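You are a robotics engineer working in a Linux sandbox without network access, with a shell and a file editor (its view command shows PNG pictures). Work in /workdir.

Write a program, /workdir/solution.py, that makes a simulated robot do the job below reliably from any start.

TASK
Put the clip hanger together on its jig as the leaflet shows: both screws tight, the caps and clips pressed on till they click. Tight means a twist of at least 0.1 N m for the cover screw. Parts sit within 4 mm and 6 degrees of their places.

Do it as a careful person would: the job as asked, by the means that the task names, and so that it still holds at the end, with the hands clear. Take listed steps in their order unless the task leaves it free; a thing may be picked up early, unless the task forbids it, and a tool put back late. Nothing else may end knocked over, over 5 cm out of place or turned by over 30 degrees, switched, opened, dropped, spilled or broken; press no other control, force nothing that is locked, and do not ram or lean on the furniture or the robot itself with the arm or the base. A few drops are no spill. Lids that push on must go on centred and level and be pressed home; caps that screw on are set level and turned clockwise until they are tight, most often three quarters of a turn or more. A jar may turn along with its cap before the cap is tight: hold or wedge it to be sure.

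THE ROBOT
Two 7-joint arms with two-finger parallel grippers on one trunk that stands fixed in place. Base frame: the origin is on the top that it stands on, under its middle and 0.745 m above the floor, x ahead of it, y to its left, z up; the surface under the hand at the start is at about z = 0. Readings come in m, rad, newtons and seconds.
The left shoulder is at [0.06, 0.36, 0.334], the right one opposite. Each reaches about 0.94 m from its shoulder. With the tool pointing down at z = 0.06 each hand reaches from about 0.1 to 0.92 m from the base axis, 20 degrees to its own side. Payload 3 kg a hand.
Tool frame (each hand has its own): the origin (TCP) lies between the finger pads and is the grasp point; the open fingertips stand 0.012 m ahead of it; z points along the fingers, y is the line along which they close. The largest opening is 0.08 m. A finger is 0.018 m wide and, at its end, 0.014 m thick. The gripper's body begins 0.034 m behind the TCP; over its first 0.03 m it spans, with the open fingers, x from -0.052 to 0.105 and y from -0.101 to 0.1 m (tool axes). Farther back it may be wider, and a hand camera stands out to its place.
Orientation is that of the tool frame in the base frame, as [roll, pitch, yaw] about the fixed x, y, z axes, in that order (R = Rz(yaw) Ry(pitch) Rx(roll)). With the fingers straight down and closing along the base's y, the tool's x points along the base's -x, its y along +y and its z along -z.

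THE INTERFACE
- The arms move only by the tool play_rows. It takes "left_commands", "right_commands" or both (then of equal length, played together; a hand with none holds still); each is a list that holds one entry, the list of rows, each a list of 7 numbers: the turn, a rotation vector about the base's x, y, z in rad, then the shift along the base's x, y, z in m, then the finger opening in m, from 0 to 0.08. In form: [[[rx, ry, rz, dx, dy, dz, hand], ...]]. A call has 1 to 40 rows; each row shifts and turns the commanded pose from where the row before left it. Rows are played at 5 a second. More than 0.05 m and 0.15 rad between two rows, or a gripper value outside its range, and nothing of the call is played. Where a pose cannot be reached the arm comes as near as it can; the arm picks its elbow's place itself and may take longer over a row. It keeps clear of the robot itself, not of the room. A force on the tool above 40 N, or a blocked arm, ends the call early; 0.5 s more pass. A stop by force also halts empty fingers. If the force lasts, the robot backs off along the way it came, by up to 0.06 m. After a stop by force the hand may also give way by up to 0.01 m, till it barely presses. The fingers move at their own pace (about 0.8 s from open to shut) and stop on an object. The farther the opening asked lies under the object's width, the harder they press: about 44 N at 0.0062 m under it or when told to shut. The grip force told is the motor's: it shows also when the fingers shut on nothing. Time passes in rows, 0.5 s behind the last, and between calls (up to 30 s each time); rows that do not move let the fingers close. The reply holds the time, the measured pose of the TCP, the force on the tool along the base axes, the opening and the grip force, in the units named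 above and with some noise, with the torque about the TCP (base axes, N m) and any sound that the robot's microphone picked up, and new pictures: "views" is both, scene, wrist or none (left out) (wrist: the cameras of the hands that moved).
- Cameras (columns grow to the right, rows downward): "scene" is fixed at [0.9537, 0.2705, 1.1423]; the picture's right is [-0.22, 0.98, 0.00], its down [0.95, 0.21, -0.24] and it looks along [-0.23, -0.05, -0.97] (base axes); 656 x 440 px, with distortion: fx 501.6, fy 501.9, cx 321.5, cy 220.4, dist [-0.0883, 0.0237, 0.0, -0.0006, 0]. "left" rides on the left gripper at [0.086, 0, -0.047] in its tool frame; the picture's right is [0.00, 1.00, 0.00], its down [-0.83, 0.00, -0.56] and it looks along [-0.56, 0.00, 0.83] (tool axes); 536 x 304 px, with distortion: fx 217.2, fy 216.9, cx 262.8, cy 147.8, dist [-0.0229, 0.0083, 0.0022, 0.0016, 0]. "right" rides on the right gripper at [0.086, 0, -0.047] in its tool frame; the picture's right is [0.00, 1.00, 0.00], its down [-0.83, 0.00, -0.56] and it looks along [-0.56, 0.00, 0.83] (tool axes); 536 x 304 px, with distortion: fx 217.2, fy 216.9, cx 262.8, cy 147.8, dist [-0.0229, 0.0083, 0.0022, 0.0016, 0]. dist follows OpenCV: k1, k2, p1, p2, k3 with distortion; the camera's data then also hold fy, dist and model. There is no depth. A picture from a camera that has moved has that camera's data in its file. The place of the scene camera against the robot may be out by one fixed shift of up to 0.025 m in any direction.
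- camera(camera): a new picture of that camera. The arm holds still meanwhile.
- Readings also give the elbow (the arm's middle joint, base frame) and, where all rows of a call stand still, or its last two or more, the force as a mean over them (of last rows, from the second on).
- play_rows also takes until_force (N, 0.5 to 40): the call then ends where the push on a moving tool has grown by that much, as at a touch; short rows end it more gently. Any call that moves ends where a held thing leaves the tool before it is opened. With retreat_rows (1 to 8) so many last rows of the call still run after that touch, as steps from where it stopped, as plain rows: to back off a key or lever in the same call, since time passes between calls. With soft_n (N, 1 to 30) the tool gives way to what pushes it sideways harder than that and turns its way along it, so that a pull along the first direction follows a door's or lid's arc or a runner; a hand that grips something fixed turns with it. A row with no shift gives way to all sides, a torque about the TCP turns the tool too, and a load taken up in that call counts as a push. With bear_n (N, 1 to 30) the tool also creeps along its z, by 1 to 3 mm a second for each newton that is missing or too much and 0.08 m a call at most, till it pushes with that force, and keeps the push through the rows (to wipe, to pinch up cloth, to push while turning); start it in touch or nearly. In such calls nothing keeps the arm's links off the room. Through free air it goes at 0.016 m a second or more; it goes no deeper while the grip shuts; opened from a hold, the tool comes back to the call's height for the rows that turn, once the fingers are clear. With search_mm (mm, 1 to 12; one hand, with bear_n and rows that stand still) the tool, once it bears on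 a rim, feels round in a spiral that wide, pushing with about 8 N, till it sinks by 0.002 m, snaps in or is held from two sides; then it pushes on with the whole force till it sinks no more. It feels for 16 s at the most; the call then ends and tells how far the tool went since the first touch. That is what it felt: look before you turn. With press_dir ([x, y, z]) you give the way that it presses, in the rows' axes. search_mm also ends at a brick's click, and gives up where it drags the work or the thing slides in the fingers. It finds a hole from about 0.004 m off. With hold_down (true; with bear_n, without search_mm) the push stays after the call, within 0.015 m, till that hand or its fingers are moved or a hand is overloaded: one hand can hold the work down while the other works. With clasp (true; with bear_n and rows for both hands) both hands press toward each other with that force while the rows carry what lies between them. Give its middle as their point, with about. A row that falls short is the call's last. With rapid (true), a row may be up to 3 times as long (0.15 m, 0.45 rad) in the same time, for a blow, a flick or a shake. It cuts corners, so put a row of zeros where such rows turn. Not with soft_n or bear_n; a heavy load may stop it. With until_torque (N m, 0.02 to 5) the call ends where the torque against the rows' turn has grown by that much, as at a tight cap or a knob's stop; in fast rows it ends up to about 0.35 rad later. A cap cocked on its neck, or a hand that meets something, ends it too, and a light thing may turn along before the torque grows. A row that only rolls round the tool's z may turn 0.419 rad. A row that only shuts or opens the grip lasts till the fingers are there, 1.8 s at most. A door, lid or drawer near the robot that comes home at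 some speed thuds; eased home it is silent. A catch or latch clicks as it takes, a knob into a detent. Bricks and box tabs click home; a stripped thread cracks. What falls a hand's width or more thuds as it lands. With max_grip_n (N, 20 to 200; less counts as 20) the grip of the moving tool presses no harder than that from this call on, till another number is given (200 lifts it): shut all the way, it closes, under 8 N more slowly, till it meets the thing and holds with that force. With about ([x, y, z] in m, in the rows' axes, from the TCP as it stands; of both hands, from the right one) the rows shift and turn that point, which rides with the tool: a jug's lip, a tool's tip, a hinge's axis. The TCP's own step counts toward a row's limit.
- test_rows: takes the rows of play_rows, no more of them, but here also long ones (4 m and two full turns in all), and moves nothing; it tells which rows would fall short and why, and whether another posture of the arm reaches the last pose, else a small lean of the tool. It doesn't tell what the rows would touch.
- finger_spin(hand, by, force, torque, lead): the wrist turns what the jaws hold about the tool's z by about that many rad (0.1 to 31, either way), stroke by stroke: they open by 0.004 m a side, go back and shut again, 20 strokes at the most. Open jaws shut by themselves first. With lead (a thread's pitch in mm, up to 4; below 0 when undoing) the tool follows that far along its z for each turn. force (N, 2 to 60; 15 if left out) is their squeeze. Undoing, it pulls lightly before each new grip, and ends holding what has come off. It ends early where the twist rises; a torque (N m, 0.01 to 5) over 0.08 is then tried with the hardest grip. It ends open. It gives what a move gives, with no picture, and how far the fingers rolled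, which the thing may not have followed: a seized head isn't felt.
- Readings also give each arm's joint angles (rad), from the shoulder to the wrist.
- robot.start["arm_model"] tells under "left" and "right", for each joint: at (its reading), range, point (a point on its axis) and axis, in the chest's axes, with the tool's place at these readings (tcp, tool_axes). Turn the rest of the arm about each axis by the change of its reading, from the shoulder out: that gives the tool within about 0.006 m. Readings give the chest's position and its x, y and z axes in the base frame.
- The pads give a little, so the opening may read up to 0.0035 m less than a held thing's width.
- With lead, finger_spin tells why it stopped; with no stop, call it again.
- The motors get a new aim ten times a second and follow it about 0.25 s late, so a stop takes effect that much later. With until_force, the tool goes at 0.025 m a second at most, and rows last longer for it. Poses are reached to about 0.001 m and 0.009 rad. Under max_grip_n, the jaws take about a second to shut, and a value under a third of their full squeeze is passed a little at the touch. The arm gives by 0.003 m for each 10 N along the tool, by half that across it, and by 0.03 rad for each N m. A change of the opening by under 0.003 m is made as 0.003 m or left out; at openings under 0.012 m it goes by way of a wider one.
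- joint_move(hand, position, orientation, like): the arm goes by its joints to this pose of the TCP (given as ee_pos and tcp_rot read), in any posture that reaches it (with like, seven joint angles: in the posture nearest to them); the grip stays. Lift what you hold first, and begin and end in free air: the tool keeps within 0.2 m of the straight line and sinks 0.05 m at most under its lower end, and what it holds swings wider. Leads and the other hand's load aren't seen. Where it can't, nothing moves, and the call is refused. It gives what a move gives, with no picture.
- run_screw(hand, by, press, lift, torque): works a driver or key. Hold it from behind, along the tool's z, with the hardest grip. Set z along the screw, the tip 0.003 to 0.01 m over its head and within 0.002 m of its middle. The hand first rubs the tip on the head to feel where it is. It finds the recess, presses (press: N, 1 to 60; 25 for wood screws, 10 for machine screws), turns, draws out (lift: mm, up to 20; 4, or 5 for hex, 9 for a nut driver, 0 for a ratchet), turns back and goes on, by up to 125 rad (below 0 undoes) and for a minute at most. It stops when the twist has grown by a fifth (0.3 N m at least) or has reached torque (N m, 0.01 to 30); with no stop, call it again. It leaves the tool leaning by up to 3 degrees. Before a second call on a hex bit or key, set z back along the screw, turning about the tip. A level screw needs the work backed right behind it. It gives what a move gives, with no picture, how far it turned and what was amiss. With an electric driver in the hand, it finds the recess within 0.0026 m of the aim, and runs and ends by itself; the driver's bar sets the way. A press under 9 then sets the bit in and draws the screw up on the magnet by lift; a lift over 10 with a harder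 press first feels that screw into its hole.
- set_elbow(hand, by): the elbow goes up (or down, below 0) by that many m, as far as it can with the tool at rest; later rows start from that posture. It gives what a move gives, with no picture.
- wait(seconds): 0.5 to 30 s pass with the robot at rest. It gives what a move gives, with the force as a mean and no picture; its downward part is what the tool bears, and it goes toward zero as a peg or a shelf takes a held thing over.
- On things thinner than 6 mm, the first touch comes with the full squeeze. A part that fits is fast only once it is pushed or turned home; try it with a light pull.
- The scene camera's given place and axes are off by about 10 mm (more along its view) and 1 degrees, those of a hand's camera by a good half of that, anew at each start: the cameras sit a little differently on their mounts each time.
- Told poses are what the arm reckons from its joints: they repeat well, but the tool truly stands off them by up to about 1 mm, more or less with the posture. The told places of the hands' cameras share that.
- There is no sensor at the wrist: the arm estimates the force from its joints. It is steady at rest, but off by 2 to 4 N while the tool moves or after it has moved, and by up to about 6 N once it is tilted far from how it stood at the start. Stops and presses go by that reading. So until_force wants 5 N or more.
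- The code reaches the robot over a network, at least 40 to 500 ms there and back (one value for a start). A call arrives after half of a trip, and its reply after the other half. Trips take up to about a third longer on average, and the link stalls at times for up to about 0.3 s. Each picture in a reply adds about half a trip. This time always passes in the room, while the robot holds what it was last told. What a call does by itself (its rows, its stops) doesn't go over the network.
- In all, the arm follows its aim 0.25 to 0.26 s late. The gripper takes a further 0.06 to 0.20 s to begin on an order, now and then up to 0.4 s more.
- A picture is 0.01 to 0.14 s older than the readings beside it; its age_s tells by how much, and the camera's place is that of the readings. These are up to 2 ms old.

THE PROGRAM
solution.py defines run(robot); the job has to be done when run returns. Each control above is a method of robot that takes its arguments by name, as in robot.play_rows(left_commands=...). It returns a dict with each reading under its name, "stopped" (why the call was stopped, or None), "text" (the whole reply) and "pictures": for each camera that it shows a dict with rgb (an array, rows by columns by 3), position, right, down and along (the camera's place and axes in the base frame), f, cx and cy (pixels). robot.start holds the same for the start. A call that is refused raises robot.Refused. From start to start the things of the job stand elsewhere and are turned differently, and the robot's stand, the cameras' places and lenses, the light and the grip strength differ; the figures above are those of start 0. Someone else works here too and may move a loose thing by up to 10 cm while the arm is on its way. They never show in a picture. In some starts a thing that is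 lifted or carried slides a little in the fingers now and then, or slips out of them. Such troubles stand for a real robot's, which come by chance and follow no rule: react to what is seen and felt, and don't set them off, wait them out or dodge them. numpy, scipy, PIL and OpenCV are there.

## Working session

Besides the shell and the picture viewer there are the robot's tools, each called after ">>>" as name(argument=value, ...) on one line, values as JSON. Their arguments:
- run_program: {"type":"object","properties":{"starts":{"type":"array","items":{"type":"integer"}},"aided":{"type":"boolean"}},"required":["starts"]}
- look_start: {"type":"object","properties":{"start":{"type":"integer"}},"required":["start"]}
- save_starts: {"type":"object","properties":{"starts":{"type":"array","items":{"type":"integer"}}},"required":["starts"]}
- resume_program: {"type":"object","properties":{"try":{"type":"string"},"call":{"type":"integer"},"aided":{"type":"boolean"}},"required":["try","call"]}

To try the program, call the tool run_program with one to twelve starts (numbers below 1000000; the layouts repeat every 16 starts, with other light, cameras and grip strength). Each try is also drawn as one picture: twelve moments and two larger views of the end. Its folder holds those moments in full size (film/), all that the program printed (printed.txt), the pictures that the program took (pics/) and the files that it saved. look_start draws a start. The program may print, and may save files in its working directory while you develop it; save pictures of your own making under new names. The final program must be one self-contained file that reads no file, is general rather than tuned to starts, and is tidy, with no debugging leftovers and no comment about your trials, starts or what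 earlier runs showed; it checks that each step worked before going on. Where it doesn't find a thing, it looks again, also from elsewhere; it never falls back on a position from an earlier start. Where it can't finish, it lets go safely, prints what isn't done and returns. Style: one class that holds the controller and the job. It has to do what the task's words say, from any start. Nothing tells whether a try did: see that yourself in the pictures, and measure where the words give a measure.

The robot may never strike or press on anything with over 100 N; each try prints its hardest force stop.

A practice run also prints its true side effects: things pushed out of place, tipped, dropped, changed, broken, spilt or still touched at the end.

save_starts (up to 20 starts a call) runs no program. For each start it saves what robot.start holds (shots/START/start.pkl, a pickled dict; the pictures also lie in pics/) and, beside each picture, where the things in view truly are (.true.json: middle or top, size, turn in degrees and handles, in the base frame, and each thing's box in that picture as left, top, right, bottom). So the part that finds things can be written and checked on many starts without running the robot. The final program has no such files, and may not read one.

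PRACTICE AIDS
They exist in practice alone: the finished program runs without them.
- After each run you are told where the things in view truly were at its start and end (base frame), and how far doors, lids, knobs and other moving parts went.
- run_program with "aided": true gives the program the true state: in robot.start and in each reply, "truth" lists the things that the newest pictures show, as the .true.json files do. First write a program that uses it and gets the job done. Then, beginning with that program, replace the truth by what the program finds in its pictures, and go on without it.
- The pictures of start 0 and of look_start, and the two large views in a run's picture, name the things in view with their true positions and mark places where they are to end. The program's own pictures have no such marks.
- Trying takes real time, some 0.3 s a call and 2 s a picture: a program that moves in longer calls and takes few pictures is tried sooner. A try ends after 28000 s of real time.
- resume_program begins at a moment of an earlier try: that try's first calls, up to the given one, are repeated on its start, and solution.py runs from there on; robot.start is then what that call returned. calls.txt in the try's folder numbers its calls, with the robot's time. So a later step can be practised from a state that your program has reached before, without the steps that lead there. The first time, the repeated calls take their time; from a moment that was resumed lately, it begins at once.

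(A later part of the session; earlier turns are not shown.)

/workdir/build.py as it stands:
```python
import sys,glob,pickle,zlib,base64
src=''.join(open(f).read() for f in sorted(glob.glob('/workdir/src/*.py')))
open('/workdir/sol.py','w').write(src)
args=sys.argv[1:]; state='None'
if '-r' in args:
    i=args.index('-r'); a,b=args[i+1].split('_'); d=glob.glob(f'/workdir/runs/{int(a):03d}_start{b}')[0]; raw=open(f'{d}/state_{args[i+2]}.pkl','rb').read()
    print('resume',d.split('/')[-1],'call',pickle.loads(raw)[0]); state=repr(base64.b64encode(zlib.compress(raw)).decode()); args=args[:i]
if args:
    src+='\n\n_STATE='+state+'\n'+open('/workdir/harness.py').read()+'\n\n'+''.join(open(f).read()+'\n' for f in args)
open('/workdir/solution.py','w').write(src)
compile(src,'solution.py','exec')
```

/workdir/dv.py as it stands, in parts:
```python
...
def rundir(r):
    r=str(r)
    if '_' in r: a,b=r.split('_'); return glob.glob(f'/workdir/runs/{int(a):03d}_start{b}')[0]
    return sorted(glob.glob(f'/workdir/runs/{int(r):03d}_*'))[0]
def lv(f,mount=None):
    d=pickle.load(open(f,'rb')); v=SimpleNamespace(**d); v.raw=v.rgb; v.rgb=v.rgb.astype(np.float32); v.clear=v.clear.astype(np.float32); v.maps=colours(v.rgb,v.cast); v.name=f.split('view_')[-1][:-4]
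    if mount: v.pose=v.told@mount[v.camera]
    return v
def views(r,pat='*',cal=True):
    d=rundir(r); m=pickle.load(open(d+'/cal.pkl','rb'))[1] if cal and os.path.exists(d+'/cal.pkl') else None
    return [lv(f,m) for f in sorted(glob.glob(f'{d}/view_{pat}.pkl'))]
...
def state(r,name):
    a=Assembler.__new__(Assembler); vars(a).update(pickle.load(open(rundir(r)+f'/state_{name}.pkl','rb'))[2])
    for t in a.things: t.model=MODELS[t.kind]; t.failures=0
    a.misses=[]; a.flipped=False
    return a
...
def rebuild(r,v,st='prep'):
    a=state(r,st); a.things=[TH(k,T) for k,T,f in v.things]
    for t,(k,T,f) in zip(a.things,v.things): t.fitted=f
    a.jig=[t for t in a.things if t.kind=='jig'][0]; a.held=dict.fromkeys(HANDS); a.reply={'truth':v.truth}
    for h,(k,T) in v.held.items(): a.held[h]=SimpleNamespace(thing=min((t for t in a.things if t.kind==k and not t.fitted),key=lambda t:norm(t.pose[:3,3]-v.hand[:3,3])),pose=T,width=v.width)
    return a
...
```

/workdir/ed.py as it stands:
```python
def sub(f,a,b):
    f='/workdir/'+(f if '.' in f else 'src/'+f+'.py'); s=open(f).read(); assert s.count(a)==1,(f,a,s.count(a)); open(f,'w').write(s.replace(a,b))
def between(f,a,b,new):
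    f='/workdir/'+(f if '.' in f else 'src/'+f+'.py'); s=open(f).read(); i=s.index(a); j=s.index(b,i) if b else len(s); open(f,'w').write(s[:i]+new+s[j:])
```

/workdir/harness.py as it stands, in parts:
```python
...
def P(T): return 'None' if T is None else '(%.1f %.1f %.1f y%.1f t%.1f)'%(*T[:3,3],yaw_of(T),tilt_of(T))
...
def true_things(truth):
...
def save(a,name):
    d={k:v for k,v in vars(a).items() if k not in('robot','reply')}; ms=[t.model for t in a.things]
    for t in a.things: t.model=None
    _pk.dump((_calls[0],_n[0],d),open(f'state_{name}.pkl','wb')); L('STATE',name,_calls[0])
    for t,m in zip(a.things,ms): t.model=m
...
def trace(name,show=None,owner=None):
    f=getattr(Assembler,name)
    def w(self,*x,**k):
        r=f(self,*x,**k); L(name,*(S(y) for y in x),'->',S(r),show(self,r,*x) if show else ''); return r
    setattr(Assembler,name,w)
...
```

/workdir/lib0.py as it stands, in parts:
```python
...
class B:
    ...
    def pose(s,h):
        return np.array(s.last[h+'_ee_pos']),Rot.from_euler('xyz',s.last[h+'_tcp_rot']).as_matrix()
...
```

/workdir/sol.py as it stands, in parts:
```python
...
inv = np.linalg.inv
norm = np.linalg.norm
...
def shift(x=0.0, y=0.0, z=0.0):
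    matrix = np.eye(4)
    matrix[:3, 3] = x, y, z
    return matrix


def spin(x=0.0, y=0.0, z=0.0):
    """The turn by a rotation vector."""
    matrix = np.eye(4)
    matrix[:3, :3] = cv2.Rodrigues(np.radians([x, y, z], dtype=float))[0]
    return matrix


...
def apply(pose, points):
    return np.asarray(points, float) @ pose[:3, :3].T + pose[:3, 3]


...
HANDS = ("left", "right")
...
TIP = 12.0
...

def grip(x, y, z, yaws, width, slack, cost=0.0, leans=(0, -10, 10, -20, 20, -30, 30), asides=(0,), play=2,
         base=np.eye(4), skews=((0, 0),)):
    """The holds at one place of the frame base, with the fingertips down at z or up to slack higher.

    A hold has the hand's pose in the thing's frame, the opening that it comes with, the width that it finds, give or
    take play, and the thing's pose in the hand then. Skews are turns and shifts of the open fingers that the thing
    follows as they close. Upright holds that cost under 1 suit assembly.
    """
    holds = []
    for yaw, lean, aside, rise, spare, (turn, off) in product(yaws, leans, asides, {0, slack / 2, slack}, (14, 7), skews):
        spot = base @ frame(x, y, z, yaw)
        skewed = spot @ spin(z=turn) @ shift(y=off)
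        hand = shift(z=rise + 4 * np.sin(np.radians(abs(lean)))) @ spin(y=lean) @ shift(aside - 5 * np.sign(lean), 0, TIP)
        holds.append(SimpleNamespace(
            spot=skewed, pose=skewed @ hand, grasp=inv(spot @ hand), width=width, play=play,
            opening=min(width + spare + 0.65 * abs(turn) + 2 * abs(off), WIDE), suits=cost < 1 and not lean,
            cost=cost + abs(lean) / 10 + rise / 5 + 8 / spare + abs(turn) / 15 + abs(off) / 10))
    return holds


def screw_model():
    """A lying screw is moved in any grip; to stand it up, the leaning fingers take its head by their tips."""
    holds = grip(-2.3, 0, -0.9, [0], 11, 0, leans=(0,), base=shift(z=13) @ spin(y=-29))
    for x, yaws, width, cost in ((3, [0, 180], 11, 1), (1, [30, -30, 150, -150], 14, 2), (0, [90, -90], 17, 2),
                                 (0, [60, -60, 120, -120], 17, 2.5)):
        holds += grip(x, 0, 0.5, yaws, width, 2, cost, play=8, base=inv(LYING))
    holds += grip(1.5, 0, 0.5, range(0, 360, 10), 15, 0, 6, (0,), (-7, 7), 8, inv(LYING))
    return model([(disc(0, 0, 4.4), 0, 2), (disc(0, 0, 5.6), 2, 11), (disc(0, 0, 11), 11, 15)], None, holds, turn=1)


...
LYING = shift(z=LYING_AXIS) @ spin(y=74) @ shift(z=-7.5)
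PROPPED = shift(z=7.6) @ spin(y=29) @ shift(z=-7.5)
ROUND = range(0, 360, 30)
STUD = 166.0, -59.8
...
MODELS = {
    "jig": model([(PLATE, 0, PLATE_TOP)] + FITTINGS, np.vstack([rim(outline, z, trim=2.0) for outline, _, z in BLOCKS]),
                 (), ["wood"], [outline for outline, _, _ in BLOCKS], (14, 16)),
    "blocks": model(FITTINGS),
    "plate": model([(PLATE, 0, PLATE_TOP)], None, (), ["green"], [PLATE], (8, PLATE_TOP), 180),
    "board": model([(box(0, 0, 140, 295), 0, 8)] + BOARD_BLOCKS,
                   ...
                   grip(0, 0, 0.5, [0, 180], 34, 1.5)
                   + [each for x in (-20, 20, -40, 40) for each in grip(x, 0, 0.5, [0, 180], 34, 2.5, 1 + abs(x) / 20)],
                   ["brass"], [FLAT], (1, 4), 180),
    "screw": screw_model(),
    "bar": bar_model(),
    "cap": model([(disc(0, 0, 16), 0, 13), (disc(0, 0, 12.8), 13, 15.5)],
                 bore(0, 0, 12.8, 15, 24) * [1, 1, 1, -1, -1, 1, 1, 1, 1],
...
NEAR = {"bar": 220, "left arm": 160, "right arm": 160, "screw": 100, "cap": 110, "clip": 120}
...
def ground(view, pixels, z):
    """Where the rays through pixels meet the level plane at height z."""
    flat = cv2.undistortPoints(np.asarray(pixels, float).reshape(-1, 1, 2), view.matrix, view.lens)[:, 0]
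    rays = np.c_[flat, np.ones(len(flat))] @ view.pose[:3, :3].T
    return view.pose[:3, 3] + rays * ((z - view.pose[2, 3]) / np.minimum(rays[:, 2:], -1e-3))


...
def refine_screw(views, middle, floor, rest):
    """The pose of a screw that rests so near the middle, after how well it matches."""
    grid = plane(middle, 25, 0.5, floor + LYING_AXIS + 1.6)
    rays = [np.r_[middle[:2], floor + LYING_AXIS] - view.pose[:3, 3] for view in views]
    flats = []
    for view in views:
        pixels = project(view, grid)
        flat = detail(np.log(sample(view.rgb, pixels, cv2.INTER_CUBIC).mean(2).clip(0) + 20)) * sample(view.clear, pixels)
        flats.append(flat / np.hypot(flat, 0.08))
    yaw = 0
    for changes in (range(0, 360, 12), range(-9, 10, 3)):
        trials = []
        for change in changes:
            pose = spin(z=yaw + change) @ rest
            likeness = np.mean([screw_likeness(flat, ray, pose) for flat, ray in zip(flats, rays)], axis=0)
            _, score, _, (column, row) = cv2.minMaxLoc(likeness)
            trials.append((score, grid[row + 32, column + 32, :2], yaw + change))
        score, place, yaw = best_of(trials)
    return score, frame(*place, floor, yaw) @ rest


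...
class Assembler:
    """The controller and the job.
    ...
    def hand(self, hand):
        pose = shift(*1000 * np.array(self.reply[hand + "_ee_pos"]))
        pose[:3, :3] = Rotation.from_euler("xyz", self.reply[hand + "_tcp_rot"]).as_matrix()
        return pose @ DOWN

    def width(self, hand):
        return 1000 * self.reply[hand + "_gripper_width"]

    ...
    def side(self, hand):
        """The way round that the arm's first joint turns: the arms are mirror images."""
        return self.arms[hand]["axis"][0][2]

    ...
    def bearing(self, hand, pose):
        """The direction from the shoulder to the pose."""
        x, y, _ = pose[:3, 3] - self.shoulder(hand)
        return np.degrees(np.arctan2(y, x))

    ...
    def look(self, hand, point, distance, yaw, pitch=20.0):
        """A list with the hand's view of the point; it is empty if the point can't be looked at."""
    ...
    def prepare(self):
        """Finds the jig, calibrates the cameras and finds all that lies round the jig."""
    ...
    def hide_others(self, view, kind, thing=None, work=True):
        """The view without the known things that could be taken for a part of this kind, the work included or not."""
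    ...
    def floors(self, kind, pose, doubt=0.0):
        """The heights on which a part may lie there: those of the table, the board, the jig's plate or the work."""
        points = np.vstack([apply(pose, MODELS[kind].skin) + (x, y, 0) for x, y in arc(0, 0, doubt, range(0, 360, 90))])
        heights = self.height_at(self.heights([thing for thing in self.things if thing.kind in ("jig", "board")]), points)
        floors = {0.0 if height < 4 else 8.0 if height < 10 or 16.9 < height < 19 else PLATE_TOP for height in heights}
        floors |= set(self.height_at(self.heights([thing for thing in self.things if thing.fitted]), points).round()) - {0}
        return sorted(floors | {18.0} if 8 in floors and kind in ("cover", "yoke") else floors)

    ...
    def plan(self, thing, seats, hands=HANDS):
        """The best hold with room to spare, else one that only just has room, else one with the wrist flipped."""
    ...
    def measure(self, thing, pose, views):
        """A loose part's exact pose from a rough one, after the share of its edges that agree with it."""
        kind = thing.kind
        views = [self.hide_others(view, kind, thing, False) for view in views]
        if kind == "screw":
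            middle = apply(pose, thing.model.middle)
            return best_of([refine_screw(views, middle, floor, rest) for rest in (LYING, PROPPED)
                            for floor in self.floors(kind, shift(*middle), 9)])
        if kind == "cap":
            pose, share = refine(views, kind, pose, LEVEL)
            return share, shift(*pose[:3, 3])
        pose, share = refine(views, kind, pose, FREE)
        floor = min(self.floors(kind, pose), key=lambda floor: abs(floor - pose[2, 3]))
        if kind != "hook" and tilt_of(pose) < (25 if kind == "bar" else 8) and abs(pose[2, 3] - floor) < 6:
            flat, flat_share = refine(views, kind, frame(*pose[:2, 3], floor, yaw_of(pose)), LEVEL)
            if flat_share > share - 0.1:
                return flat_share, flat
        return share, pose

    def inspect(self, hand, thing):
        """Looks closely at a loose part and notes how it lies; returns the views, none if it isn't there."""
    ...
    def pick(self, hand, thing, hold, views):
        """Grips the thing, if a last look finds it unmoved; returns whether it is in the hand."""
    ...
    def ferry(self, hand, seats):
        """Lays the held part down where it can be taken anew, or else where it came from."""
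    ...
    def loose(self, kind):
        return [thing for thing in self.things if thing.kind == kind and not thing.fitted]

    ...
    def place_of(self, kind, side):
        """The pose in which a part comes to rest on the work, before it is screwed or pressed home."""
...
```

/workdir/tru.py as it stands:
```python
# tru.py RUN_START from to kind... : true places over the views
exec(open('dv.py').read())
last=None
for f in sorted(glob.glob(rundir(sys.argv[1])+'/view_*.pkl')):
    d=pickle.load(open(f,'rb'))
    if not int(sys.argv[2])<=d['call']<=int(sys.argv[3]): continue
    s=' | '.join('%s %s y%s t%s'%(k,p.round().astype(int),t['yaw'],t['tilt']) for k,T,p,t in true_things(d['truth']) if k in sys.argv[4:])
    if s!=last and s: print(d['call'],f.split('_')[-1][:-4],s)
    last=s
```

View /workdir/v/a.png

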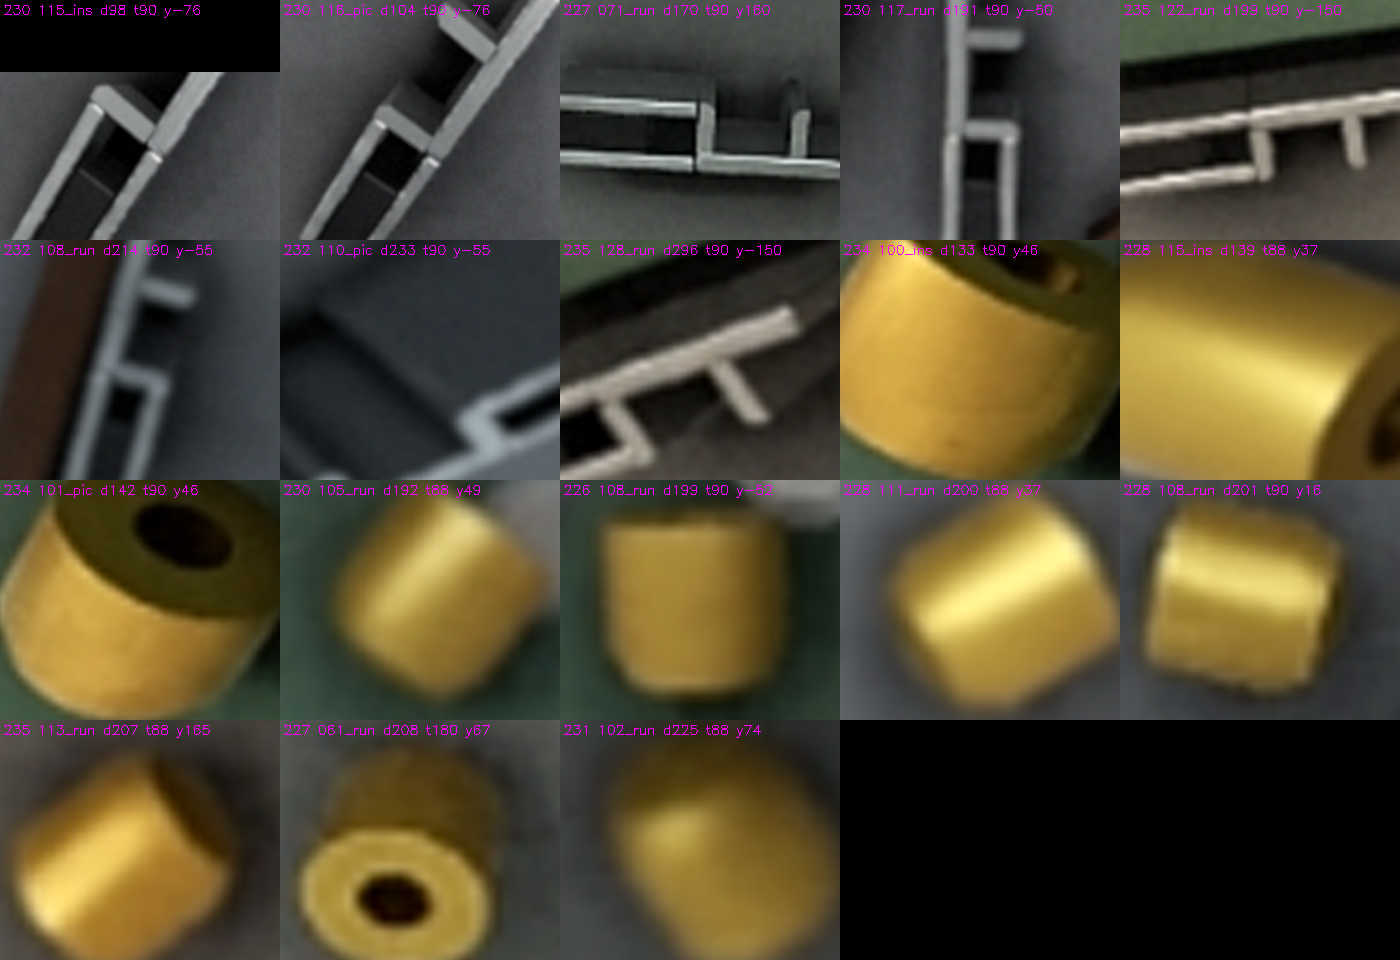

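```bash
cd /workdir && cat > e1.py <<'E'
from ed import *
sub('b_models','''def grip(x, y, z,''','''def leaning(lean, aside=0.0):
    """The pose of a leaning hand over the spot that its fingertips come down to."""
    return shift(z=4 * np.sin(np.radians(abs(lean)))) @ spin(y=lean) @ shift(aside - 5 * np.sign(lean), 0, TIP)


def grip(x, y, z,''')
sub('b_models','''        hand = shift(z=rise + 4 * np.sin(np.radians(abs(lean)))) @ spin(y=lean) @ shift(aside - 5 * np.sign(lean), 0, TIP)
''','''        hand = shift(z=rise) @ leaning(lean, aside)
''')
sub('b_models','''def screw_model():''','''def righting(wrong, right, z, yaws, width):
    """The holds for a thing that rests the wrong way and has to be tipped over toward -x of its place.

    It counts as resting the right way in a hand that leans to the other side, so it tips as it is laid down.
    """
    holds = []
    for turn, before, after in ((0, 40, -25), (180, -25, 40)):
        for hold in grip(0, 0, z, np.add(yaws, turn), width, 2, 1, (before,), play=3, base=inv(wrong)):
            hold.grasp = inv(shift(z=2) @ leaning(after)) @ right
            holds.append(hold)
    return holds


def screw_model():''')
sub('b_models','''(-7, 7), 8, inv(LYING))
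''','''(-7, 7), 8, inv(LYING))
    holds += righting(UPENDED, LYING, 6, ROUND, 5.6)
''')
sub('b_models','''ROUND = range''','''UPENDED = shift(z=15) @ spin(y=180)
ROUND = range''')
sub('b_models','''                   + [each for x in (-20, 20, -40, 40) for each in grip(x, 0, 0.5, [0, 180], 34, 2.5, 1 + abs(x) / 20)],
''','''                   + [each for x in (-20, 20, -40, 40) for each in grip(x, 0, 0.5, [0, 180], 34, 2.5, 1 + abs(x) / 20)]
                   + [each for x, roll in product((0, -25, 25, -48, 48), (-18, -12, -6, 6, 12, 18))
                      for each in grip(x, 0, 2.2 - 0.3 * abs(roll), [0, 180], 34, 1.5, 5 + abs(x) / 40, (0, 20),
                                       base=spin(x=roll))],
''')
sub('h_pick','''for rest in (LYING, PROPPED)
''','''for rest in (LYING, PROPPED, UPENDED)
''')
sub('d_vision','''    for changes in (range(0, 360, 12), range(-9, 10, 3)):''','''    for changes in [[0]] if rest is UPENDED else [range(0, 360, 12), range(-9, 10, 3)]:''')
E
python3 e1.py && python3 build.py && timeout 300 python3 md.py 400 cover; cat > t_e.py <<'E'
exec(open('dv.py').read())
a=state('71_303','leftarm'); t=a.loose('cover')[0]; seats=[a.place_of('cover',0)@spin(z=y) for y in(0,180)]
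v=views('71_303','068_*',cal=False)[0]; t.pose=[T for k,T,f in v.things if k=='cover'][0]; p=a.plan(t,seats); print(P(t.pose),p and (p.hand,P(p.hold.pose),p.hold.opening,p.cost))
for r in sys.argv[1:]:
    fs=sorted(glob.glob(rundir(r)+'/view_*_inspect.pkl')); out=[]
    for f,g in zip(fs,fs[1:]):
        if int(g.split('view_')[1][:3])-int(f.split('view_')[1][:3])!=1: continue
        v,w=lv(f),lv(g); c=ground(v,[v.matrix[:2,2]],8)[0]
        tr=[x for x in true_things(v.truth) if x[0]=='screw' and norm(x[2][:2]-c[:2])<15 and norm(x[2]-v.pose[:3,3])<150]
        c2=ground(w,[w.matrix[:2,2]],8)[0]
        if not tr or norm(c2-c)>20: continue
        a=rebuild(r,v); th=min(a.loose('screw'),key=lambda t:norm(t.pose[:3,3]-tr[0][2])); vs=[a.hide_others(x,'screw',th,False) for x in(v,w)]; m=tr[0][2]
        s=[[max(refine_screw(u,m,fl,rest)[0] for fl in a.floors('screw',shift(*m),9)) for rest in(LYING,PROPPED,UPENDED)] for u in(vs,vs[1:])]
        out.append('t%d %s'%(tr[0][3]['tilt'],' '.join('%.2f'%x for x in s[0]+s[1])))
    print(r,' | '.join(out),flush=True)
E
timeout 250 python3 t_e.py 71_306 71_304 71_305 71_307 71_310 71_329
```

```text
cover 14 of 372 54s 0:z12t0 12:z6t22 113:z0t0 132:z0t0 199:z12t0 238:z9t30 240:z12t0 257:z14t8 295:z0t0 307:z21t32 308:z12t0 344:z14t8 379:z12t0 392:z6t19
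(594.3 -125.4 5.5 y0.9 t15.8) ('left', '(0.0 -1.4 13.1 y0.0 t6.0)', 48.0, np.float64(10.441619295239784))
71_306 t75 0.71 0.43 0.31 0.76 0.55 0.38 | t180 0.44 0.61 0.72 0.58 0.70 0.77 | t180 0.45 0.58 0.71 0.55 0.70 0.78 | t75 0.68 0.35 0.30 0.63 0.43 0.32 | t75 0.70 0.40 0.38 0.66 0.54 0.45
71_304 t74 0.57 0.37 0.28 0.58 0.49 0.40 | t74 0.76 0.39 0.30 0.81 0.57 0.35 | t74 0.70 0.43 0.31 0.80 0.63 0.39 | t74 0.73 0.41 0.42 0.75 0.52 0.47
71_305 t74 0.73 0.42 0.28 0.79 0.55 0.31 | t74 0.72 0.40 0.31 0.75 0.51 0.29 | t74 0.66 0.36 0.25 0.65 0.51 0.35 | t74 0.62 0.42 0.41 0.64 0.53 0.46 | t74 0.63 0.41 0.39 0.65 0.55 0.44
71_307 t74 0.66 0.44 0.22 0.62 0.45 0.31 | t74 0.73 0.38 0.35 0.79 0.55 0.39 | t74 0.61 0.44 0.22 0.68 0.46 0.27 | t74 0.71 0.46 0.33 0.74 0.49 0.32
71_310 t74 0.69 0.36 0.31 0.70 0.50 0.28 | t74 0.67 0.46 0.44 0.69 0.55 0.56 | t29 0.43 0.62 0.56 0.50 0.66 0.55 | t74 0.60 0.40 0.43 0.62 0.55 0.53
71_329 t74 0.65 0.39 0.40 0.62 0.49 0.35 | t74 0.67 0.39 0.39 0.66 0.44 0.48
```

```bash
cd /workdir && grep -E '^   #52[3-7] ' runs/071_start306/log.txt | cut -c1-120; cat > x_r.py <<'E'
_restore=restore
def restore(robot):
    a=_restore(robot); a.aim={h:a.hand(h) for h in HANDS}; a.opening={h:a.width(h) for h in HANDS}
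    kind,pose=EDIT; t=min(a.loose(kind),key=lambda t:norm(t.pose[:3,3]-pose[:3,3])); t.pose=pose
    return a
_d=_done
def _done(self,name):
    _d(self,name)
    if name==STOP: raise RuntimeError('test over')
E
echo "EDIT='screw',frame(612,20,12); STOP='screw2'" > x_e.py; python3 build.py x_dev.py x_r.py x_e.py -r 71_306 screw1
```

```text
   #523 1140s putdown l  until_f=6 (613.6 28.4 26.5 y-90.4 t20.0) w0.0 F [-3.  0.  3.] q0.1/513 row 9 (left hand): the h
   #524 1141s setfingers l   (613.7 28.5 26.5 y-90.4 t20.0) w18.0 F [-3.  0.  1.] q0.1/513  
   #525 1142s letgo l   (613.1 29.0 55.8 y-90.4 t20.0) w18.0 F [-4. -0. -1.] q0.1/531  
   #526 1145s travel l   (628.9 23.8 74.8 y-60.1 t10.1) w80.1 F [0. 1. 0.] q-0.2/512  
   #527 1146s raiseelbow l set_elbow by=0.30 (629.1 24.1 74.9 y-60.2 t10.1) w80.1 F [0. 1. 0.] q-0.2/513  
resume 071_start306 call 500
```

>>> resume_program(try="071_start306", call=525, aided=true)

```text
start 306: the program ran to its end; ended at 1476 s after 115 calls; force stops 0; side effects: none; picture: runs/072_start306/film.png
truly, at the start (base frame, m): pinned yoke middle [0.74, -0.165, 0.02], turned -180.0 degrees; brass hook middle [0.784, -0.252, 0.017], turned 97.0 degrees; left hanger arm middle [0.736, -0.052, 0.017], turned -18.0 degrees; right hanger arm middle [0.711, 0.421, 0.017], turned -7.0 degrees; yoke cover middle [0.585, -0.165, 0.021], turned -180.0 degrees; cranked trouser bar middle [0.601, 0.532, 0.008], turned 177.0 degrees; cover screw middle [0.821, -0.154, 0.004], turned 8.0 degrees; domed cap middle [0.516, -0.005, 0.008], turned -47.0 degrees; trouser clip middle [0.761, 0.613, 0.007], turned 175.0 degrees; domed cap middle [0.702, 0.602, 0.008], turned -30.0 degrees; trouser clip middle [0.697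, 0.68, 0.007], turned 177.0 degrees; fittings board middle [0.668, -0.205, 0.009], turned 90.0 degrees; stubby screwdriver middle [0.563, 0.639, 0.052], turned -93.0 degrees; screwdriver stand middle [0.563, 0.641, 0.019], turned 91.0 degrees; leaflet middle [0.326, 0.165, 0.133], turned 94.0 degrees
truly, at the end (base frame, m): pinned yoke middle [0.665, 0.17, 0.024], turned -90.0 degrees; brass hook middle [0.62, 0.169, 0.023], turned 91.0 degrees; left hanger arm middle [0.693, 0.074, 0.033], turned 90.0 degrees; right hanger arm middle [0.693, 0.267, 0.033], turned 90.0 degrees; yoke cover middle [0.665, 0.17, 0.032], turned -90.0 degrees; cranked trouser bar middle [0.601, 0.532, 0.008], turned 177.0 degrees; cover screw middle [0.665, 0.146, 0.031], turned 64.0 degrees; cover screw middle [0.665, 0.194, 0.031], turned 10.0 degrees; domed cap middle [0.516, -0.005, 0.008], turned -47.0 degrees; trouser clip middle [0.761, 0.613, 0.007], turned 175.0 degrees; domed cap middle [0.702, 0.602, 0.008], turned -30.0 degrees; trouser clip middle [0.697, 0.68, 0.007], turned 177.0 degrees; stubby screwdriver middle [0.563, 0.639, 0.052], turned -93.0 degrees; screwdriver stand middle [0.563, 0.641, 0.019], turned 91.0 degrees
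Stopped: test over. Not done: left screw, tightening the screws, bar, right cap, left cap, pressing the caps home, right clip, left clip, checking the caps.
['screw2 613/1469'] 615 calls 321s real
```

```bash
cd /workdir && grep -E '^(inspect|pick|find_again|survey|take|put_down|run_down|insert)|left the tool|setfingers|putdown' runs/072_start306/log.txt | sed -E 's/\{spot=[^)]*\)//' | cut -c1-150 | head -30; python3 tru.py 72_306 0 1050 screw | cut -c1-100 | head -5; grep -E '^   #36[0-1] ' runs/071_start303/log.txt | cut -c1-100; echo "EDIT='cover',frame(609,-66,0,-27); STOP='cover'" > x_e.py; python3 build.py x_dev.py x_r.py x_e.py -r 71_303 leftarm
```

```text
inspect right screw(611.0 12.0 27.0 y0.0 t180.0) -> [v84 v85] 
   #518 1180s setfingers r   (611.2 11.5 32.7 y30.2 t25.0) w3.6 F [ 0. -0.  2.] q-0.1/507  
pick right screw(611.5 11.5 27.0 y0.0 t180.0)  pose=(0.5 -0.3 -5.7 y-30.0 t155.0) opening=19.60 cost=4.07} [v84 v85] -> True 
   #525 1193s putdown r  until_f=6 (575.5 25.9 27.6 y-89.6 t40.2) w3.6 F [ 2. -2. -1.] q0.2/512 row 10 (right hand): TOUCH 
   #527 1195s setfingers r   (575.0 25.6 27.6 y-89.6 t40.3) w13.6 F [ 0. -1. -0.] q0.2/512  
put_down right (575.1 37.0 14.2 y-90.0 t74.0) -> None 
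inspect left screw(577.1 23.4 14.2 y90.0 t74.0) -> [v87 v88] 
   #545 1235s setfingers l   (576.3 33.7 24.3 y-90.2 t0.1) w9.9 F [-2. -1.  0.] q0.0/527  
pick left screw(577.1 23.4 14.2 y90.0 t74.0)  pose=(-7.1 0.0 12.6 y180.0 t74.0) opening=25.00 cost=1.57} [v87 v88] -> True 
   #548 1242s putdown l  until_f=6 (578.1 31.2 24.3 y-150.0 t0.1) w9.9 F [-4. -1.  1.] q0.2/521 row 10 (left hand): TOUCH 
   #550 1244s setfingers l   (577.1 31.8 24.3 y-150.0 t0.1) w17.9 F [-3. -2.  0.] q0.2/522  
put_down left (568.8 26.1 14.2 y30.0 t74.0) -> None 
inspect left screw(569.6 26.1 14.2 y30.0 t74.0) -> [v90 v91] 
   #565 1273s setfingers l   (584.9 35.5 26.7 y32.6 t44.9) w9.5 F [-2.  1. -0.] q0.0/454  
pick left screw(569.7 25.7 14.2 y33.0 t74.0)  pose=(-7.4 0.0 21.6 y0.0 t29.0) opening=25.00 cost=0.57} [v90 v91] -> True 
take screw [(665.0 145.8 29.2 y89.9 t0.0) (665.0 145.8 29.2 y119.9 t0.0) (665.0 145.8 29.2 y149.9 t0.0) (665.0 145.8 29.2 y179.9 t0.0) (665.0 145.8 29
insert left (665.0 145.8 29.2 y-60.1 t0.0) 6 -> True 
   #576 1292s setfingers l   (660.6 152.1 50.1 y-60.2 t28.6) w15.5 F [-4.  0.  1.] q0.4/527  
   #584 1306s setfingers l   (665.5 145.3 47.0 y-19.3 t0.3) w19.4 F [-2.  1.  0.] q-0.1/522  
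   #591 1316s setfingers l   (664.6 146.5 59.3 y-19.6 t0.0) w20.1 F [-2.  1.  0.] q-0.1/528  
   #594 1382s setfingers l   (663.7 145.8 50.1 y149.8 t0.6) w20.2 F [-1. -0. -0.] q0.6/497  
   #603 1399s setfingers l   (664.9 145.3 56.5 y-19.4 t0.1) w20.1 F [-2.  0.  0.] q0.1/526  
   #606 1456s setfingers l   (663.6 146.4 47.7 y175.2 t0.7) w20.2 F [-2.  1. -0.] q0.6/499  
run_down left screw(665.0 145.8 24.0 y0.0 t0.0) (665.0 145.8 29.2 y-60.1 t0.0) -> True 
507 inspect screw [611  11  20] y-112.0 t180 | screw [665 194  32] y10.0 t0
535 inspect screw [577  31  16] y-135.0 t74 | screw [665 194  32] y10.0 t0
555 inspect screw [576  30  16] y167.0 t74 | screw [665 194  32] y10.0 t0
569 aimat screw [666 144  68] y105.0 t3 | screw [665 194  32] y10.0 t0
571 aimat screw [664 145  49] y105.0 t3 | screw [665 194  32] y10.0 t0
   #360 767s letgo l   (608.7 -65.4 77.2 y-26.7 t0.1) w41.2 F [0. 0. 0.] q0.3/498  
   #361 768s raiseelbow l set_elbow by=0.30 (608.8 -65.6 77.1 y-26.7 t0.1) w41.2 F [-0.  0.  0.] q0.
resume 071_start303 call 347
```

>>> resume_program(try="071_start303", call=360, aided=true)

```text
start 303: the program ran to its end; ended at 877 s after 59 calls; force stops 0; side effects: none; picture: runs/073_start303/film.png
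truly, at the start (base frame, m): pinned yoke middle [0.532, -0.346, 0.012], turned 161.0 degrees; brass hook middle [0.775, -0.348, 0.005], turned -114.0 degrees; left hanger arm middle [0.809, -0.021, 0.017], turned 53.0 degrees; right hanger arm middle [0.804, 0.324, 0.017], turned -41.0 degrees; yoke cover middle [0.585, -0.165, 0.021], turned -180.0 degrees; cranked trouser bar middle [0.65, 0.52, 0.008], turned 180.0 degrees; cover screw middle [0.522, -0.089, 0.004], turned -59.0 degrees; cover screw middle [0.535, -0.05, 0.004], turned 121.0 degrees; domed cap middle [0.495, -0.017, 0.008], turned -160.0 degrees; trouser clip middle [0.764, 0.623, 0.007], turned 45.0 degrees; domed cap middle [0.831, 0.444, 0.008], turned -32.0 degrees; trouser clip middle [0.511, 0.335, 0.007], turned -178.0 degrees; fittings board middle [0.667, -0.205, 0.009], turned 90.0 degrees; stubby screwdriver middle [0.581, 0.66, 0.052], turned -122.0 degrees; screwdriver stand middle [0.583, 0.662, 0.019], turned 62.0 degrees; leaflet middle [0.313, 0.072, 0.133], turned 87.0 degrees
truly, at the end (base frame, m): pinned yoke middle [0.665, 0.17, 0.024], turned 90.0 degrees; brass hook middle [0.621, 0.17, 0.023], turned 89.0 degrees; left hanger arm middle [0.694, 0.073, 0.033], turned 90.0 degrees; right hanger arm middle [0.693, 0.266, 0.033], turned 90.0 degrees; yoke cover middle [0.665, 0.17, 0.033], turned -90.0 degrees; cranked trouser bar middle [0.65, 0.52, 0.008], turned 180.0 degrees; cover screw middle [0.522, -0.089, 0.004], turned -59.0 degrees; cover screw middle [0.535, -0.05, 0.004], turned 121.0 degrees; domed cap middle [0.495, -0.017, 0.008], turned -160.0 degrees; trouser clip middle [0.764, 0.623, 0.007], turned 45.0 degrees; domed cap middle [0.831, 0.444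, 0.008], turned -32.0 degrees; trouser clip middle [0.511, 0.335, 0.007], turned -178.0 degrees; stubby screwdriver middle [0.581, 0.66, 0.052], turned -122.0 degrees; screwdriver stand middle [0.583, 0.662, 0.019], turned 62.0 degrees
Stopped: test over. Not done: cover, right screw, left screw, tightening the screws, bar, right cap, left cap, pressing the caps home, right clip, left clip, checking the caps.
['cover 403/866'] 406 calls 81s real
```

```bash
cd /workdir && cp -r src keep/src_073 && cat > x_t.py <<'E'
trace('ferry')
def run(robot):
    a=Assembler(robot); a.prepare(); a.done=['prep','yoke','hook','rightarm','leftarm','cover']
    seats=[a.jig.pose@shift(0,-60,30)]
    for kind in('cap','clip'):
        model=MODELS[kind]; every=model.holds
        for i,thing in enumerate(a.loose(kind)):
            model.holds=righting(np.eye(4),np.eye(4),5,ROUND,16) if kind=='cap' else righting(shift(y=10),shift(y=10),4,[0,180],61.5)
            try:
                plan=a.plan(thing,seats)
                if not plan: print('no plan',kind); model.holds=every; continue
                hand=plan.hand; views=a.inspect(hand,thing); plan=a.plan(thing,seats,[hand])
                ok=plan and a.pick(hand,thing,plan.hold,views); model.holds=every
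                if not ok: print('no pick',kind); continue
                a.ferry(hand,seats)
            except InterruptedError: print('slip'); model.holds=every
            save(a,f'{kind}{i}'); _tag[0]=f'-{kind}{i}'
            m=apply(thing.pose,thing.model.middle); b=a.bearing(hand,thing.pose)
            a.look(hand,m,NEAR[kind],b,0 if kind=='clip' else 20); a.look(hand,m,280,b)
            for turn in(-100,20,140): a.look(hand,m,120,b+turn*a.side(hand),0)
            _tag[0]=''
            tr=min((x for x in true_things(a.reply['truth']) if x[0]==kind),key=lambda x:norm(x[2]-m),default=None)
            print(kind,m.round(),tr and (tr[2].round(),tr[3]['tilt'],tr[3]['yaw']))
            if tr: thing.pose=shift(*(tr[2]-m)[:2])@thing.pose
    save(a,'end')
E
python3 build.py x_t.py
```

```text
(no output)
```

>>> run_program(starts=[304,305,307,308,310,311], aided=true)

```text
start 304: the program ran to its end; ended at 614 s after 302 calls; force stops 0; side effects: none; picture: runs/074_start304/film.png
truly, at the start (base frame, m): pinned yoke middle [0.85, -0.16, 0.012], turned 89.0 degrees; brass hook middle [0.473, -0.292, 0.005], turned 87.0 degrees; left hanger arm middle [0.822, 0.209, 0.017], turned 59.0 degrees; right hanger arm middle [0.734, 0.422, 0.017], turned 21.0 degrees; yoke cover middle [0.585, -0.165, 0.021], turned 180.0 degrees; cranked trouser bar middle [0.671, 0.536, 0.008], turned 180.0 degrees; cover screw middle [0.725, -0.074, 0.004], turned -48.0 degrees; cover screw middle [0.707, -0.266, 0.012], turned 18.0 degrees; domed cap middle [0.462, -0.112, 0.008], turned -164.0 degrees; trouser clip middle [0.631, 0.637, 0.007], turned 163.0 degrees; domed cap middle [0.505, 0.187, 0.008], turned -133.0 degrees; trouser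 clip middle [0.475, 0.336, 0.007], turned -39.0 degrees; leaflet middle [0.307, 0.21, 0.133], turned 95.0 degrees; fittings board middle [0.667, -0.205, 0.009], turned 90.0 degrees; stubby screwdriver middle [0.501, 0.636, 0.052], turned -77.0 degrees; screwdriver stand middle [0.5, 0.638, 0.019], turned 106.0 degrees
truly, at the end (base frame, m): pinned yoke middle [0.85, -0.16, 0.012], turned 89.0 degrees; brass hook middle [0.473, -0.292, 0.005], turned 87.0 degrees; left hanger arm middle [0.822, 0.209, 0.017], turned 59.0 degrees; right hanger arm middle [0.713, 0.492, 0.017], turned 14.0 degrees; yoke cover middle [0.585, -0.165, 0.021], turned 180.0 degrees; cranked trouser bar middle [0.671, 0.536, 0.008], turned 180.0 degrees; cover screw middle [0.725, -0.074, 0.004], turned -48.0 degrees; cover screw middle [0.707, -0.266, 0.012], turned 18.0 degrees; domed cap middle [0.473, -0.105, 0.008], turned 163.0 degrees; trouser clip middle [0.599, 0.488, 0.012], turned -37.0 degrees; domed cap middle [0.573, 0.233, 0.02], turned 178.0 degrees; trouser clip middle [0.597, 0.29, 0.024], turned -149.0 degrees; stubby screwdriver middle [0.501, 0.636, 0.052], turned -77.0 degrees; screwdriver stand middle [0.5, 0.638, 0.019], turned 106.0 degrees; leaflet middle [0.307, 0.21, 0.133], turned 95.0 degrees
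cap [ 476. -111.    8.] (array([ 473., -105.,    8.]), 88, 163.0)
cap [575. 230.  19.] (array([573., 233.,  20.]), 90, 178.0)
clip [595. 290.  27.] (array([597., 290.,  24.]), 90, -149.0)
clip [595. 489.  14.] (array([599., 488.,  12.]), 90, -37.0)

start 305: the program ran to its end; ended at 590 s after 304 calls; force stops 0; side effects: none; picture: runs/074_start305/film.png
truly, at the start (base frame, m): pinned yoke middle [0.848, -0.22, 0.012], turned 90.0 degrees; brass hook middle [0.602, -0.273, 0.011], turned -152.0 degrees; left hanger arm middle [0.672, -0.077, 0.017], turned 157.0 degrees; right hanger arm middle [0.71, 0.419, 0.017], turned 24.0 degrees; yoke cover middle [0.576, -0.158, 0.021], turned -177.0 degrees; cranked trouser bar middle [0.655, 0.533, 0.008], turned 179.0 degrees; cover screw middle [0.803, -0.189, 0.012], turned -21.0 degrees; cover screw middle [0.774, -0.292, 0.004], turned -16.0 degrees; domed cap middle [0.493, 0.114, 0.008], turned -21.0 degrees; trouser clip middle [0.783, 0.666, 0.007], turned -168.0 degrees; domed cap middle [0.707, 0.608, 0.008], turned -143.0 degrees; trouser clip middle [0.484, 0.391, 0.007], turned -167.0 degrees; stubby screwdriver middle [0.549, 0.625, 0.052], turned -105.0 degrees; screwdriver stand middle [0.549, 0.627, 0.019], turned 78.0 degrees; fittings board middle [0.661, -0.194, 0.009], turned 93.0 degrees; leaflet middle [0.291, 0.108, 0.133], turned 89.0 degrees
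truly, at the end (base frame, m): pinned yoke middle [0.848, -0.22, 0.012], turned 90.0 degrees; brass hook middle [0.602, -0.273, 0.011], turned -152.0 degrees; left hanger arm middle [0.672, -0.077, 0.017], turned 157.0 degrees; right hanger arm middle [0.71, 0.419, 0.017], turned 24.0 degrees; yoke cover middle [0.576, -0.158, 0.021], turned -177.0 degrees; cranked trouser bar middle [0.655, 0.533, 0.008], turned 179.0 degrees; cover screw middle [0.774, -0.292, 0.004], turned -16.0 degrees; domed cap middle [0.574, 0.115, 0.02], turned 5.0 degrees; trouser clip middle [0.613, 0.491, 0.012], turned 29.0 degrees; domed cap middle [0.711, 0.506, 0.008], turned -177.0 degrees; trouser clip middle [0.516, 0.37, 0.012], turned 22.0 degrees; stubby screwdriver middle [0.549, 0.625, 0.052], turned -105.0 degrees; screwdriver stand middle [0.549, 0.627, 0.019], turned 78.0 degrees; leaflet middle [0.291, 0.108, 0.133], turned 89.0 degrees
cap [713. 510.   7.] (array([711., 506.,   8.]), 88, -177.0)
cap [576. 112.  20.] (array([574., 115.,  20.]), 90, 5.0)
clip [614. 492.  10.] (array([613., 491.,  12.]), 90, 29.0)
clip [515. 370.   9.] (array([516., 370.,  12.]), 90, 22.0)

start 307: the program ran to its end; ended at 574 s after 294 calls; force stops 0; side effects: none; picture: runs/074_start307/film.png
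truly, at the start (base frame, m): pinned yoke middle [0.712, -0.198, 0.02], turned 167.0 degrees; brass hook middle [0.576, -0.331, 0.009], turned 143.0 degrees; left hanger arm middle [0.676, -0.074, 0.017], turned 157.0 degrees; right hanger arm middle [0.83, 0.252, 0.017], turned -73.0 degrees; yoke cover middle [0.561, -0.164, 0.021], turned 167.0 degrees; cranked trouser bar middle [0.8, 0.561, 0.008], turned 95.0 degrees; cover screw middle [0.827, -0.008, 0.004], turned -30.0 degrees; cover screw middle [0.771, -0.353, 0.004], turned 156.0 degrees; domed cap middle [0.828, -0.087, 0.008], turned -28.0 degrees; trouser clip middle [0.565, 0.453, 0.007], turned -178.0 degrees; domed cap middle [0.524, 0.508, 0.008], turned -52.0 degrees; trouser clip middle [0.59, 0.6, 0.007], turned 4.0 degrees; fittings board middle [0.633, -0.221, 0.009], turned 77.0 degrees; stubby screwdriver middle [0.417, 0.589, 0.052], turned -104.0 degrees; screwdriver stand middle [0.418, 0.591, 0.019], turned 79.0 degrees; leaflet middle [0.368, 0.149, 0.133], turned 106.0 degrees
truly, at the end (base frame, m): pinned yoke middle [0.712, -0.198, 0.02], turned 167.0 degrees; brass hook middle [0.576, -0.331, 0.009], turned 143.0 degrees; left hanger arm middle [0.676, -0.074, 0.017], turned 157.0 degrees; right hanger arm middle [0.83, 0.252, 0.017], turned -73.0 degrees; yoke cover middle [0.561, -0.164, 0.021], turned 167.0 degrees; cranked trouser bar middle [0.8, 0.561, 0.008], turned 95.0 degrees; cover screw middle [0.827, -0.008, 0.004], turned -30.0 degrees; cover screw middle [0.771, -0.353, 0.004], turned 156.0 degrees; domed cap middle [0.673, -0.005, 0.02], turned -118.0 degrees; trouser clip middle [0.558, 0.485, 0.012], turned 140.0 degrees; domed cap middle [0.516, 0.514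, 0.008], turned -97.0 degrees; trouser clip middle [0.574, 0.571, 0.012], turned -58.0 degrees; stubby screwdriver middle [0.417, 0.589, 0.052], turned -104.0 degrees; screwdriver stand middle [0.418, 0.591, 0.019], turned 79.0 degrees; leaflet middle [0.368, 0.149, 0.133], turned 106.0 degrees
cap [674.  -8.  19.] (array([673.,  -5.,  20.]), 90, -118.0)
cap [516. 511.   8.] (array([516., 514.,   8.]), 117, -97.0)
clip [574. 570.   9.] (array([574., 571.,  12.]), 90, -58.0)
slip
clip [549. 450.   7.] (array([558., 485.,  12.]), 90, 140.0)

start 308: the program ran to its end; ended at 491 s after 217 calls; force stops 0; side effects: none; picture: runs/074_start308/film.png
truly, at the start (base frame, m): pinned yoke middle [0.788, -0.081, 0.012], turned 18.0 degrees; brass hook middle [0.603, -0.342, 0.005], turned -151.0 degrees; left hanger arm middle [0.824, 0.09, 0.017], turned -94.0 degrees; right hanger arm middle [0.723, 0.435, 0.017], turned 14.0 degrees; yoke cover middle [0.585, -0.165, 0.021], turned 180.0 degrees; cranked trouser bar middle [0.65, 0.519, 0.008], turned 180.0 degrees; cover screw middle [0.582, -0.06, 0.004], turned -54.0 degrees; cover screw middle [0.684, -0.16, 0.012], turned -58.0 degrees; domed cap middle [0.687, -0.065, 0.008], turned -89.0 degrees; trouser clip middle [0.359, 0.377, 0.007], turned -28.0 degrees; domed cap middle [0.596, 0.418, 0.008], turned 148.0 degrees; trouser clip middle [0.719, 0.703, 0.007], turned 59.0 degrees; leaflet middle [0.308, 0.056, 0.133], turned 88.0 degrees; fittings board middle [0.667, -0.205, 0.009], turned 90.0 degrees; stubby screwdriver middle [0.667, 0.6, 0.052], turned -65.0 degrees; screwdriver stand middle [0.667, 0.603, 0.019], turned 119.0 degrees
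truly, at the end (base frame, m): pinned yoke middle [0.788, -0.081, 0.012], turned 18.0 degrees; brass hook middle [0.603, -0.342, 0.005], turned -151.0 degrees; left hanger arm middle [0.824, 0.09, 0.017], turned -94.0 degrees; right hanger arm middle [0.723, 0.435, 0.017], turned 14.0 degrees; yoke cover middle [0.585, -0.165, 0.021], turned 180.0 degrees; cranked trouser bar middle [0.65, 0.519, 0.008], turned 180.0 degrees; cover screw middle [0.582, -0.06, 0.004], turned -54.0 degrees; cover screw middle [0.684, -0.16, 0.012], turned -58.0 degrees; domed cap middle [0.612, 0.033, 0.02], turned -152.0 degrees; trouser clip middle [0.359, 0.377, 0.007], turned -28.0 degrees; domed cap middle [0.611, 0.348, 0.02], turned 91.0 degrees; trouser clip middle [0.719, 0.703, 0.007], turned 59.0 degrees; leaflet middle [0.308, 0.056, 0.133], turned 88.0 degrees; stubby screwdriver middle [0.667, 0.6, 0.052], turned -65.0 degrees; screwdriver stand middle [0.667, 0.603, 0.019], turned 119.0 degrees
cap [614.  30.  20.] (array([612.,  33.,  20.]), 90, -152.0)
cap [615. 349.  19.] (array([611., 348.,  20.]), 88, 91.0)
no plan clip
no pick clip

start 310: the program ran to its end; ended at 614 s after 309 calls; force stops 0; side effects: none; picture: runs/074_start310/film.png
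truly, at the start (base frame, m): pinned yoke middle [0.67, -0.174, 0.02], turned 177.0 degrees; brass hook middle [0.415, -0.261, 0.01], turned 121.0 degrees; left hanger arm middle [0.73, -0.077, 0.017], turned 177.0 degrees; right hanger arm middle [0.697, 0.425, 0.017], turned 18.0 degrees; yoke cover middle [0.516, -0.165, 0.021], turned 177.0 degrees; cranked trouser bar middle [0.559, 0.531, 0.008], turned -179.0 degrees; cover screw middle [0.672, -0.365, 0.004], turned -49.0 degrees; cover screw middle [0.747, -0.219, 0.008], turned 15.0 degrees; domed cap middle [0.519, 0.094, 0.008], turned -150.0 degrees; trouser clip middle [0.698, 0.673, 0.007], turned -139.0 degrees; domed cap middle [0.555, 0.403, 0.008], turned 79.0 degrees; trouser clip middle [0.706, 0.592, 0.007], turned 80.0 degrees; leaflet middle [0.389, 0.185, 0.133], turned 90.0 degrees; fittings board middle [0.596, -0.21, 0.009], turned 87.0 degrees; stubby screwdriver middle [0.498, 0.632, 0.052], turned -96.0 degrees
truly, at the end (base frame, m): pinned yoke middle [0.67, -0.174, 0.02], turned 177.0 degrees; brass hook middle [0.415, -0.261, 0.01], turned 121.0 degrees; left hanger arm middle [0.73, -0.077, 0.017], turned 177.0 degrees; right hanger arm middle [0.697, 0.425, 0.017], turned 18.0 degrees; yoke cover middle [0.516, -0.165, 0.021], turned 177.0 degrees; cranked trouser bar middle [0.559, 0.531, 0.008], turned -179.0 degrees; cover screw middle [0.672, -0.365, 0.004], turned -49.0 degrees; cover screw middle [0.747, -0.219, 0.008], turned 15.0 degrees; domed cap middle [0.596, 0.094, 0.02], turned -3.0 degrees; trouser clip middle [0.694, 0.487, 0.012], turned 91.0 degrees; domed cap middle [0.616, 0.355, 0.02], turned 148.0 degrees; trouser clip middle [0.613, 0.314, 0.024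], turned -57.0 degrees; leaflet middle [0.389, 0.185, 0.133], turned 90.0 degrees; screwdriver stand middle [0.498, 0.634, 0.019], turned 88.0 degrees; fittings board middle [0.596, -0.21, 0.009], turned 87.0 degrees
cap [595.  90.  20.] (array([596.,  94.,  20.]), 88, -3.0)
cap [615. 352.  18.] (array([616., 355.,  20.]), 89, 148.0)
clip [695. 491.  11.] (array([694., 487.,  12.]), 90, 91.0)
clip [615. 311.  22.] (array([613., 314.,  24.]), 90, -57.0)

start 311: the program ran to its end; ended at 541 s after 254 calls; force stops 0; side effects: none; picture: runs/074_start311/film.png
truly, at the start (base frame, m): pinned yoke middle [0.707, -0.36, 0.012], turned -149.0 degrees; brass hook middle [0.438, -0.097, 0.005], turned -159.0 degrees; left hanger arm middle [0.676, -0.073, 0.017], turned 158.0 degrees; right hanger arm middle [0.72, 0.417, 0.017], turned 27.0 degrees; yoke cover middle [0.574, -0.145, 0.021], turned 177.0 degrees; cranked trouser bar middle [0.655, 0.53, 0.008], turned -179.0 degrees; cover screw middle [0.839, -0.152, 0.004], turned 103.0 degrees; cover screw middle [0.843, 0.003, 0.004], turned -34.0 degrees; domed cap middle [0.526, 0.014, 0.008], turned 72.0 degrees; trouser clip middle [0.731, 0.627, 0.007], turned 31.0 degrees; domed cap middle [0.826, 0.202, 0.008], turned -17.0 degrees; trouser clip middle [0.567, 0.423, 0.007], turned -46.0 degrees; leaflet middle [0.307, 0.201, 0.133], turned 92.0 degrees; fittings board middle [0.654, -0.19, 0.009], turned 87.0 degrees; stubby screwdriver middle [0.618, 0.616, 0.052], turned -129.0 degrees; screwdriver stand middle [0.62, 0.618, 0.019], turned 54.0 degrees
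truly, at the end (base frame, m): pinned yoke middle [0.707, -0.36, 0.012], turned -149.0 degrees; brass hook middle [0.438, -0.097, 0.005], turned -159.0 degrees; left hanger arm middle [0.676, -0.073, 0.017], turned 158.0 degrees; right hanger arm middle [0.72, 0.417, 0.017], turned 27.0 degrees; yoke cover middle [0.574, -0.145, 0.021], turned 177.0 degrees; cranked trouser bar middle [0.655, 0.53, 0.008], turned -179.0 degrees; cover screw middle [0.839, -0.152, 0.004], turned 103.0 degrees; cover screw middle [0.843, 0.003, 0.004], turned -34.0 degrees; domed cap middle [0.577, 0.033, 0.02], turned 1.0 degrees; trouser clip middle [0.731, 0.627, 0.007], turned 31.0 degrees; domed cap middle [0.753, 0.153, 0.02], turned -10.0 degrees; trouser clip middle [0.554, 0.45, 0.012], turned 84.0 degrees; stubby screwdriver middle [0.618, 0.616, 0.052], turned -129.0 degrees; screwdriver stand middle [0.62, 0.618, 0.019], turned 54.0 degrees; leaflet middle [0.307, 0.201, 0.133], turned 92.0 degrees
cap [754. 149.  19.] (array([753., 153.,  20.]), 88, -10.0)
cap [575.  29.  18.] (array([577.,  33.,  20.]), 90, 1.0)
clip [554. 450.   9.] (array([554., 450.,  12.]), 90, 84.0)
no plan clip
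```

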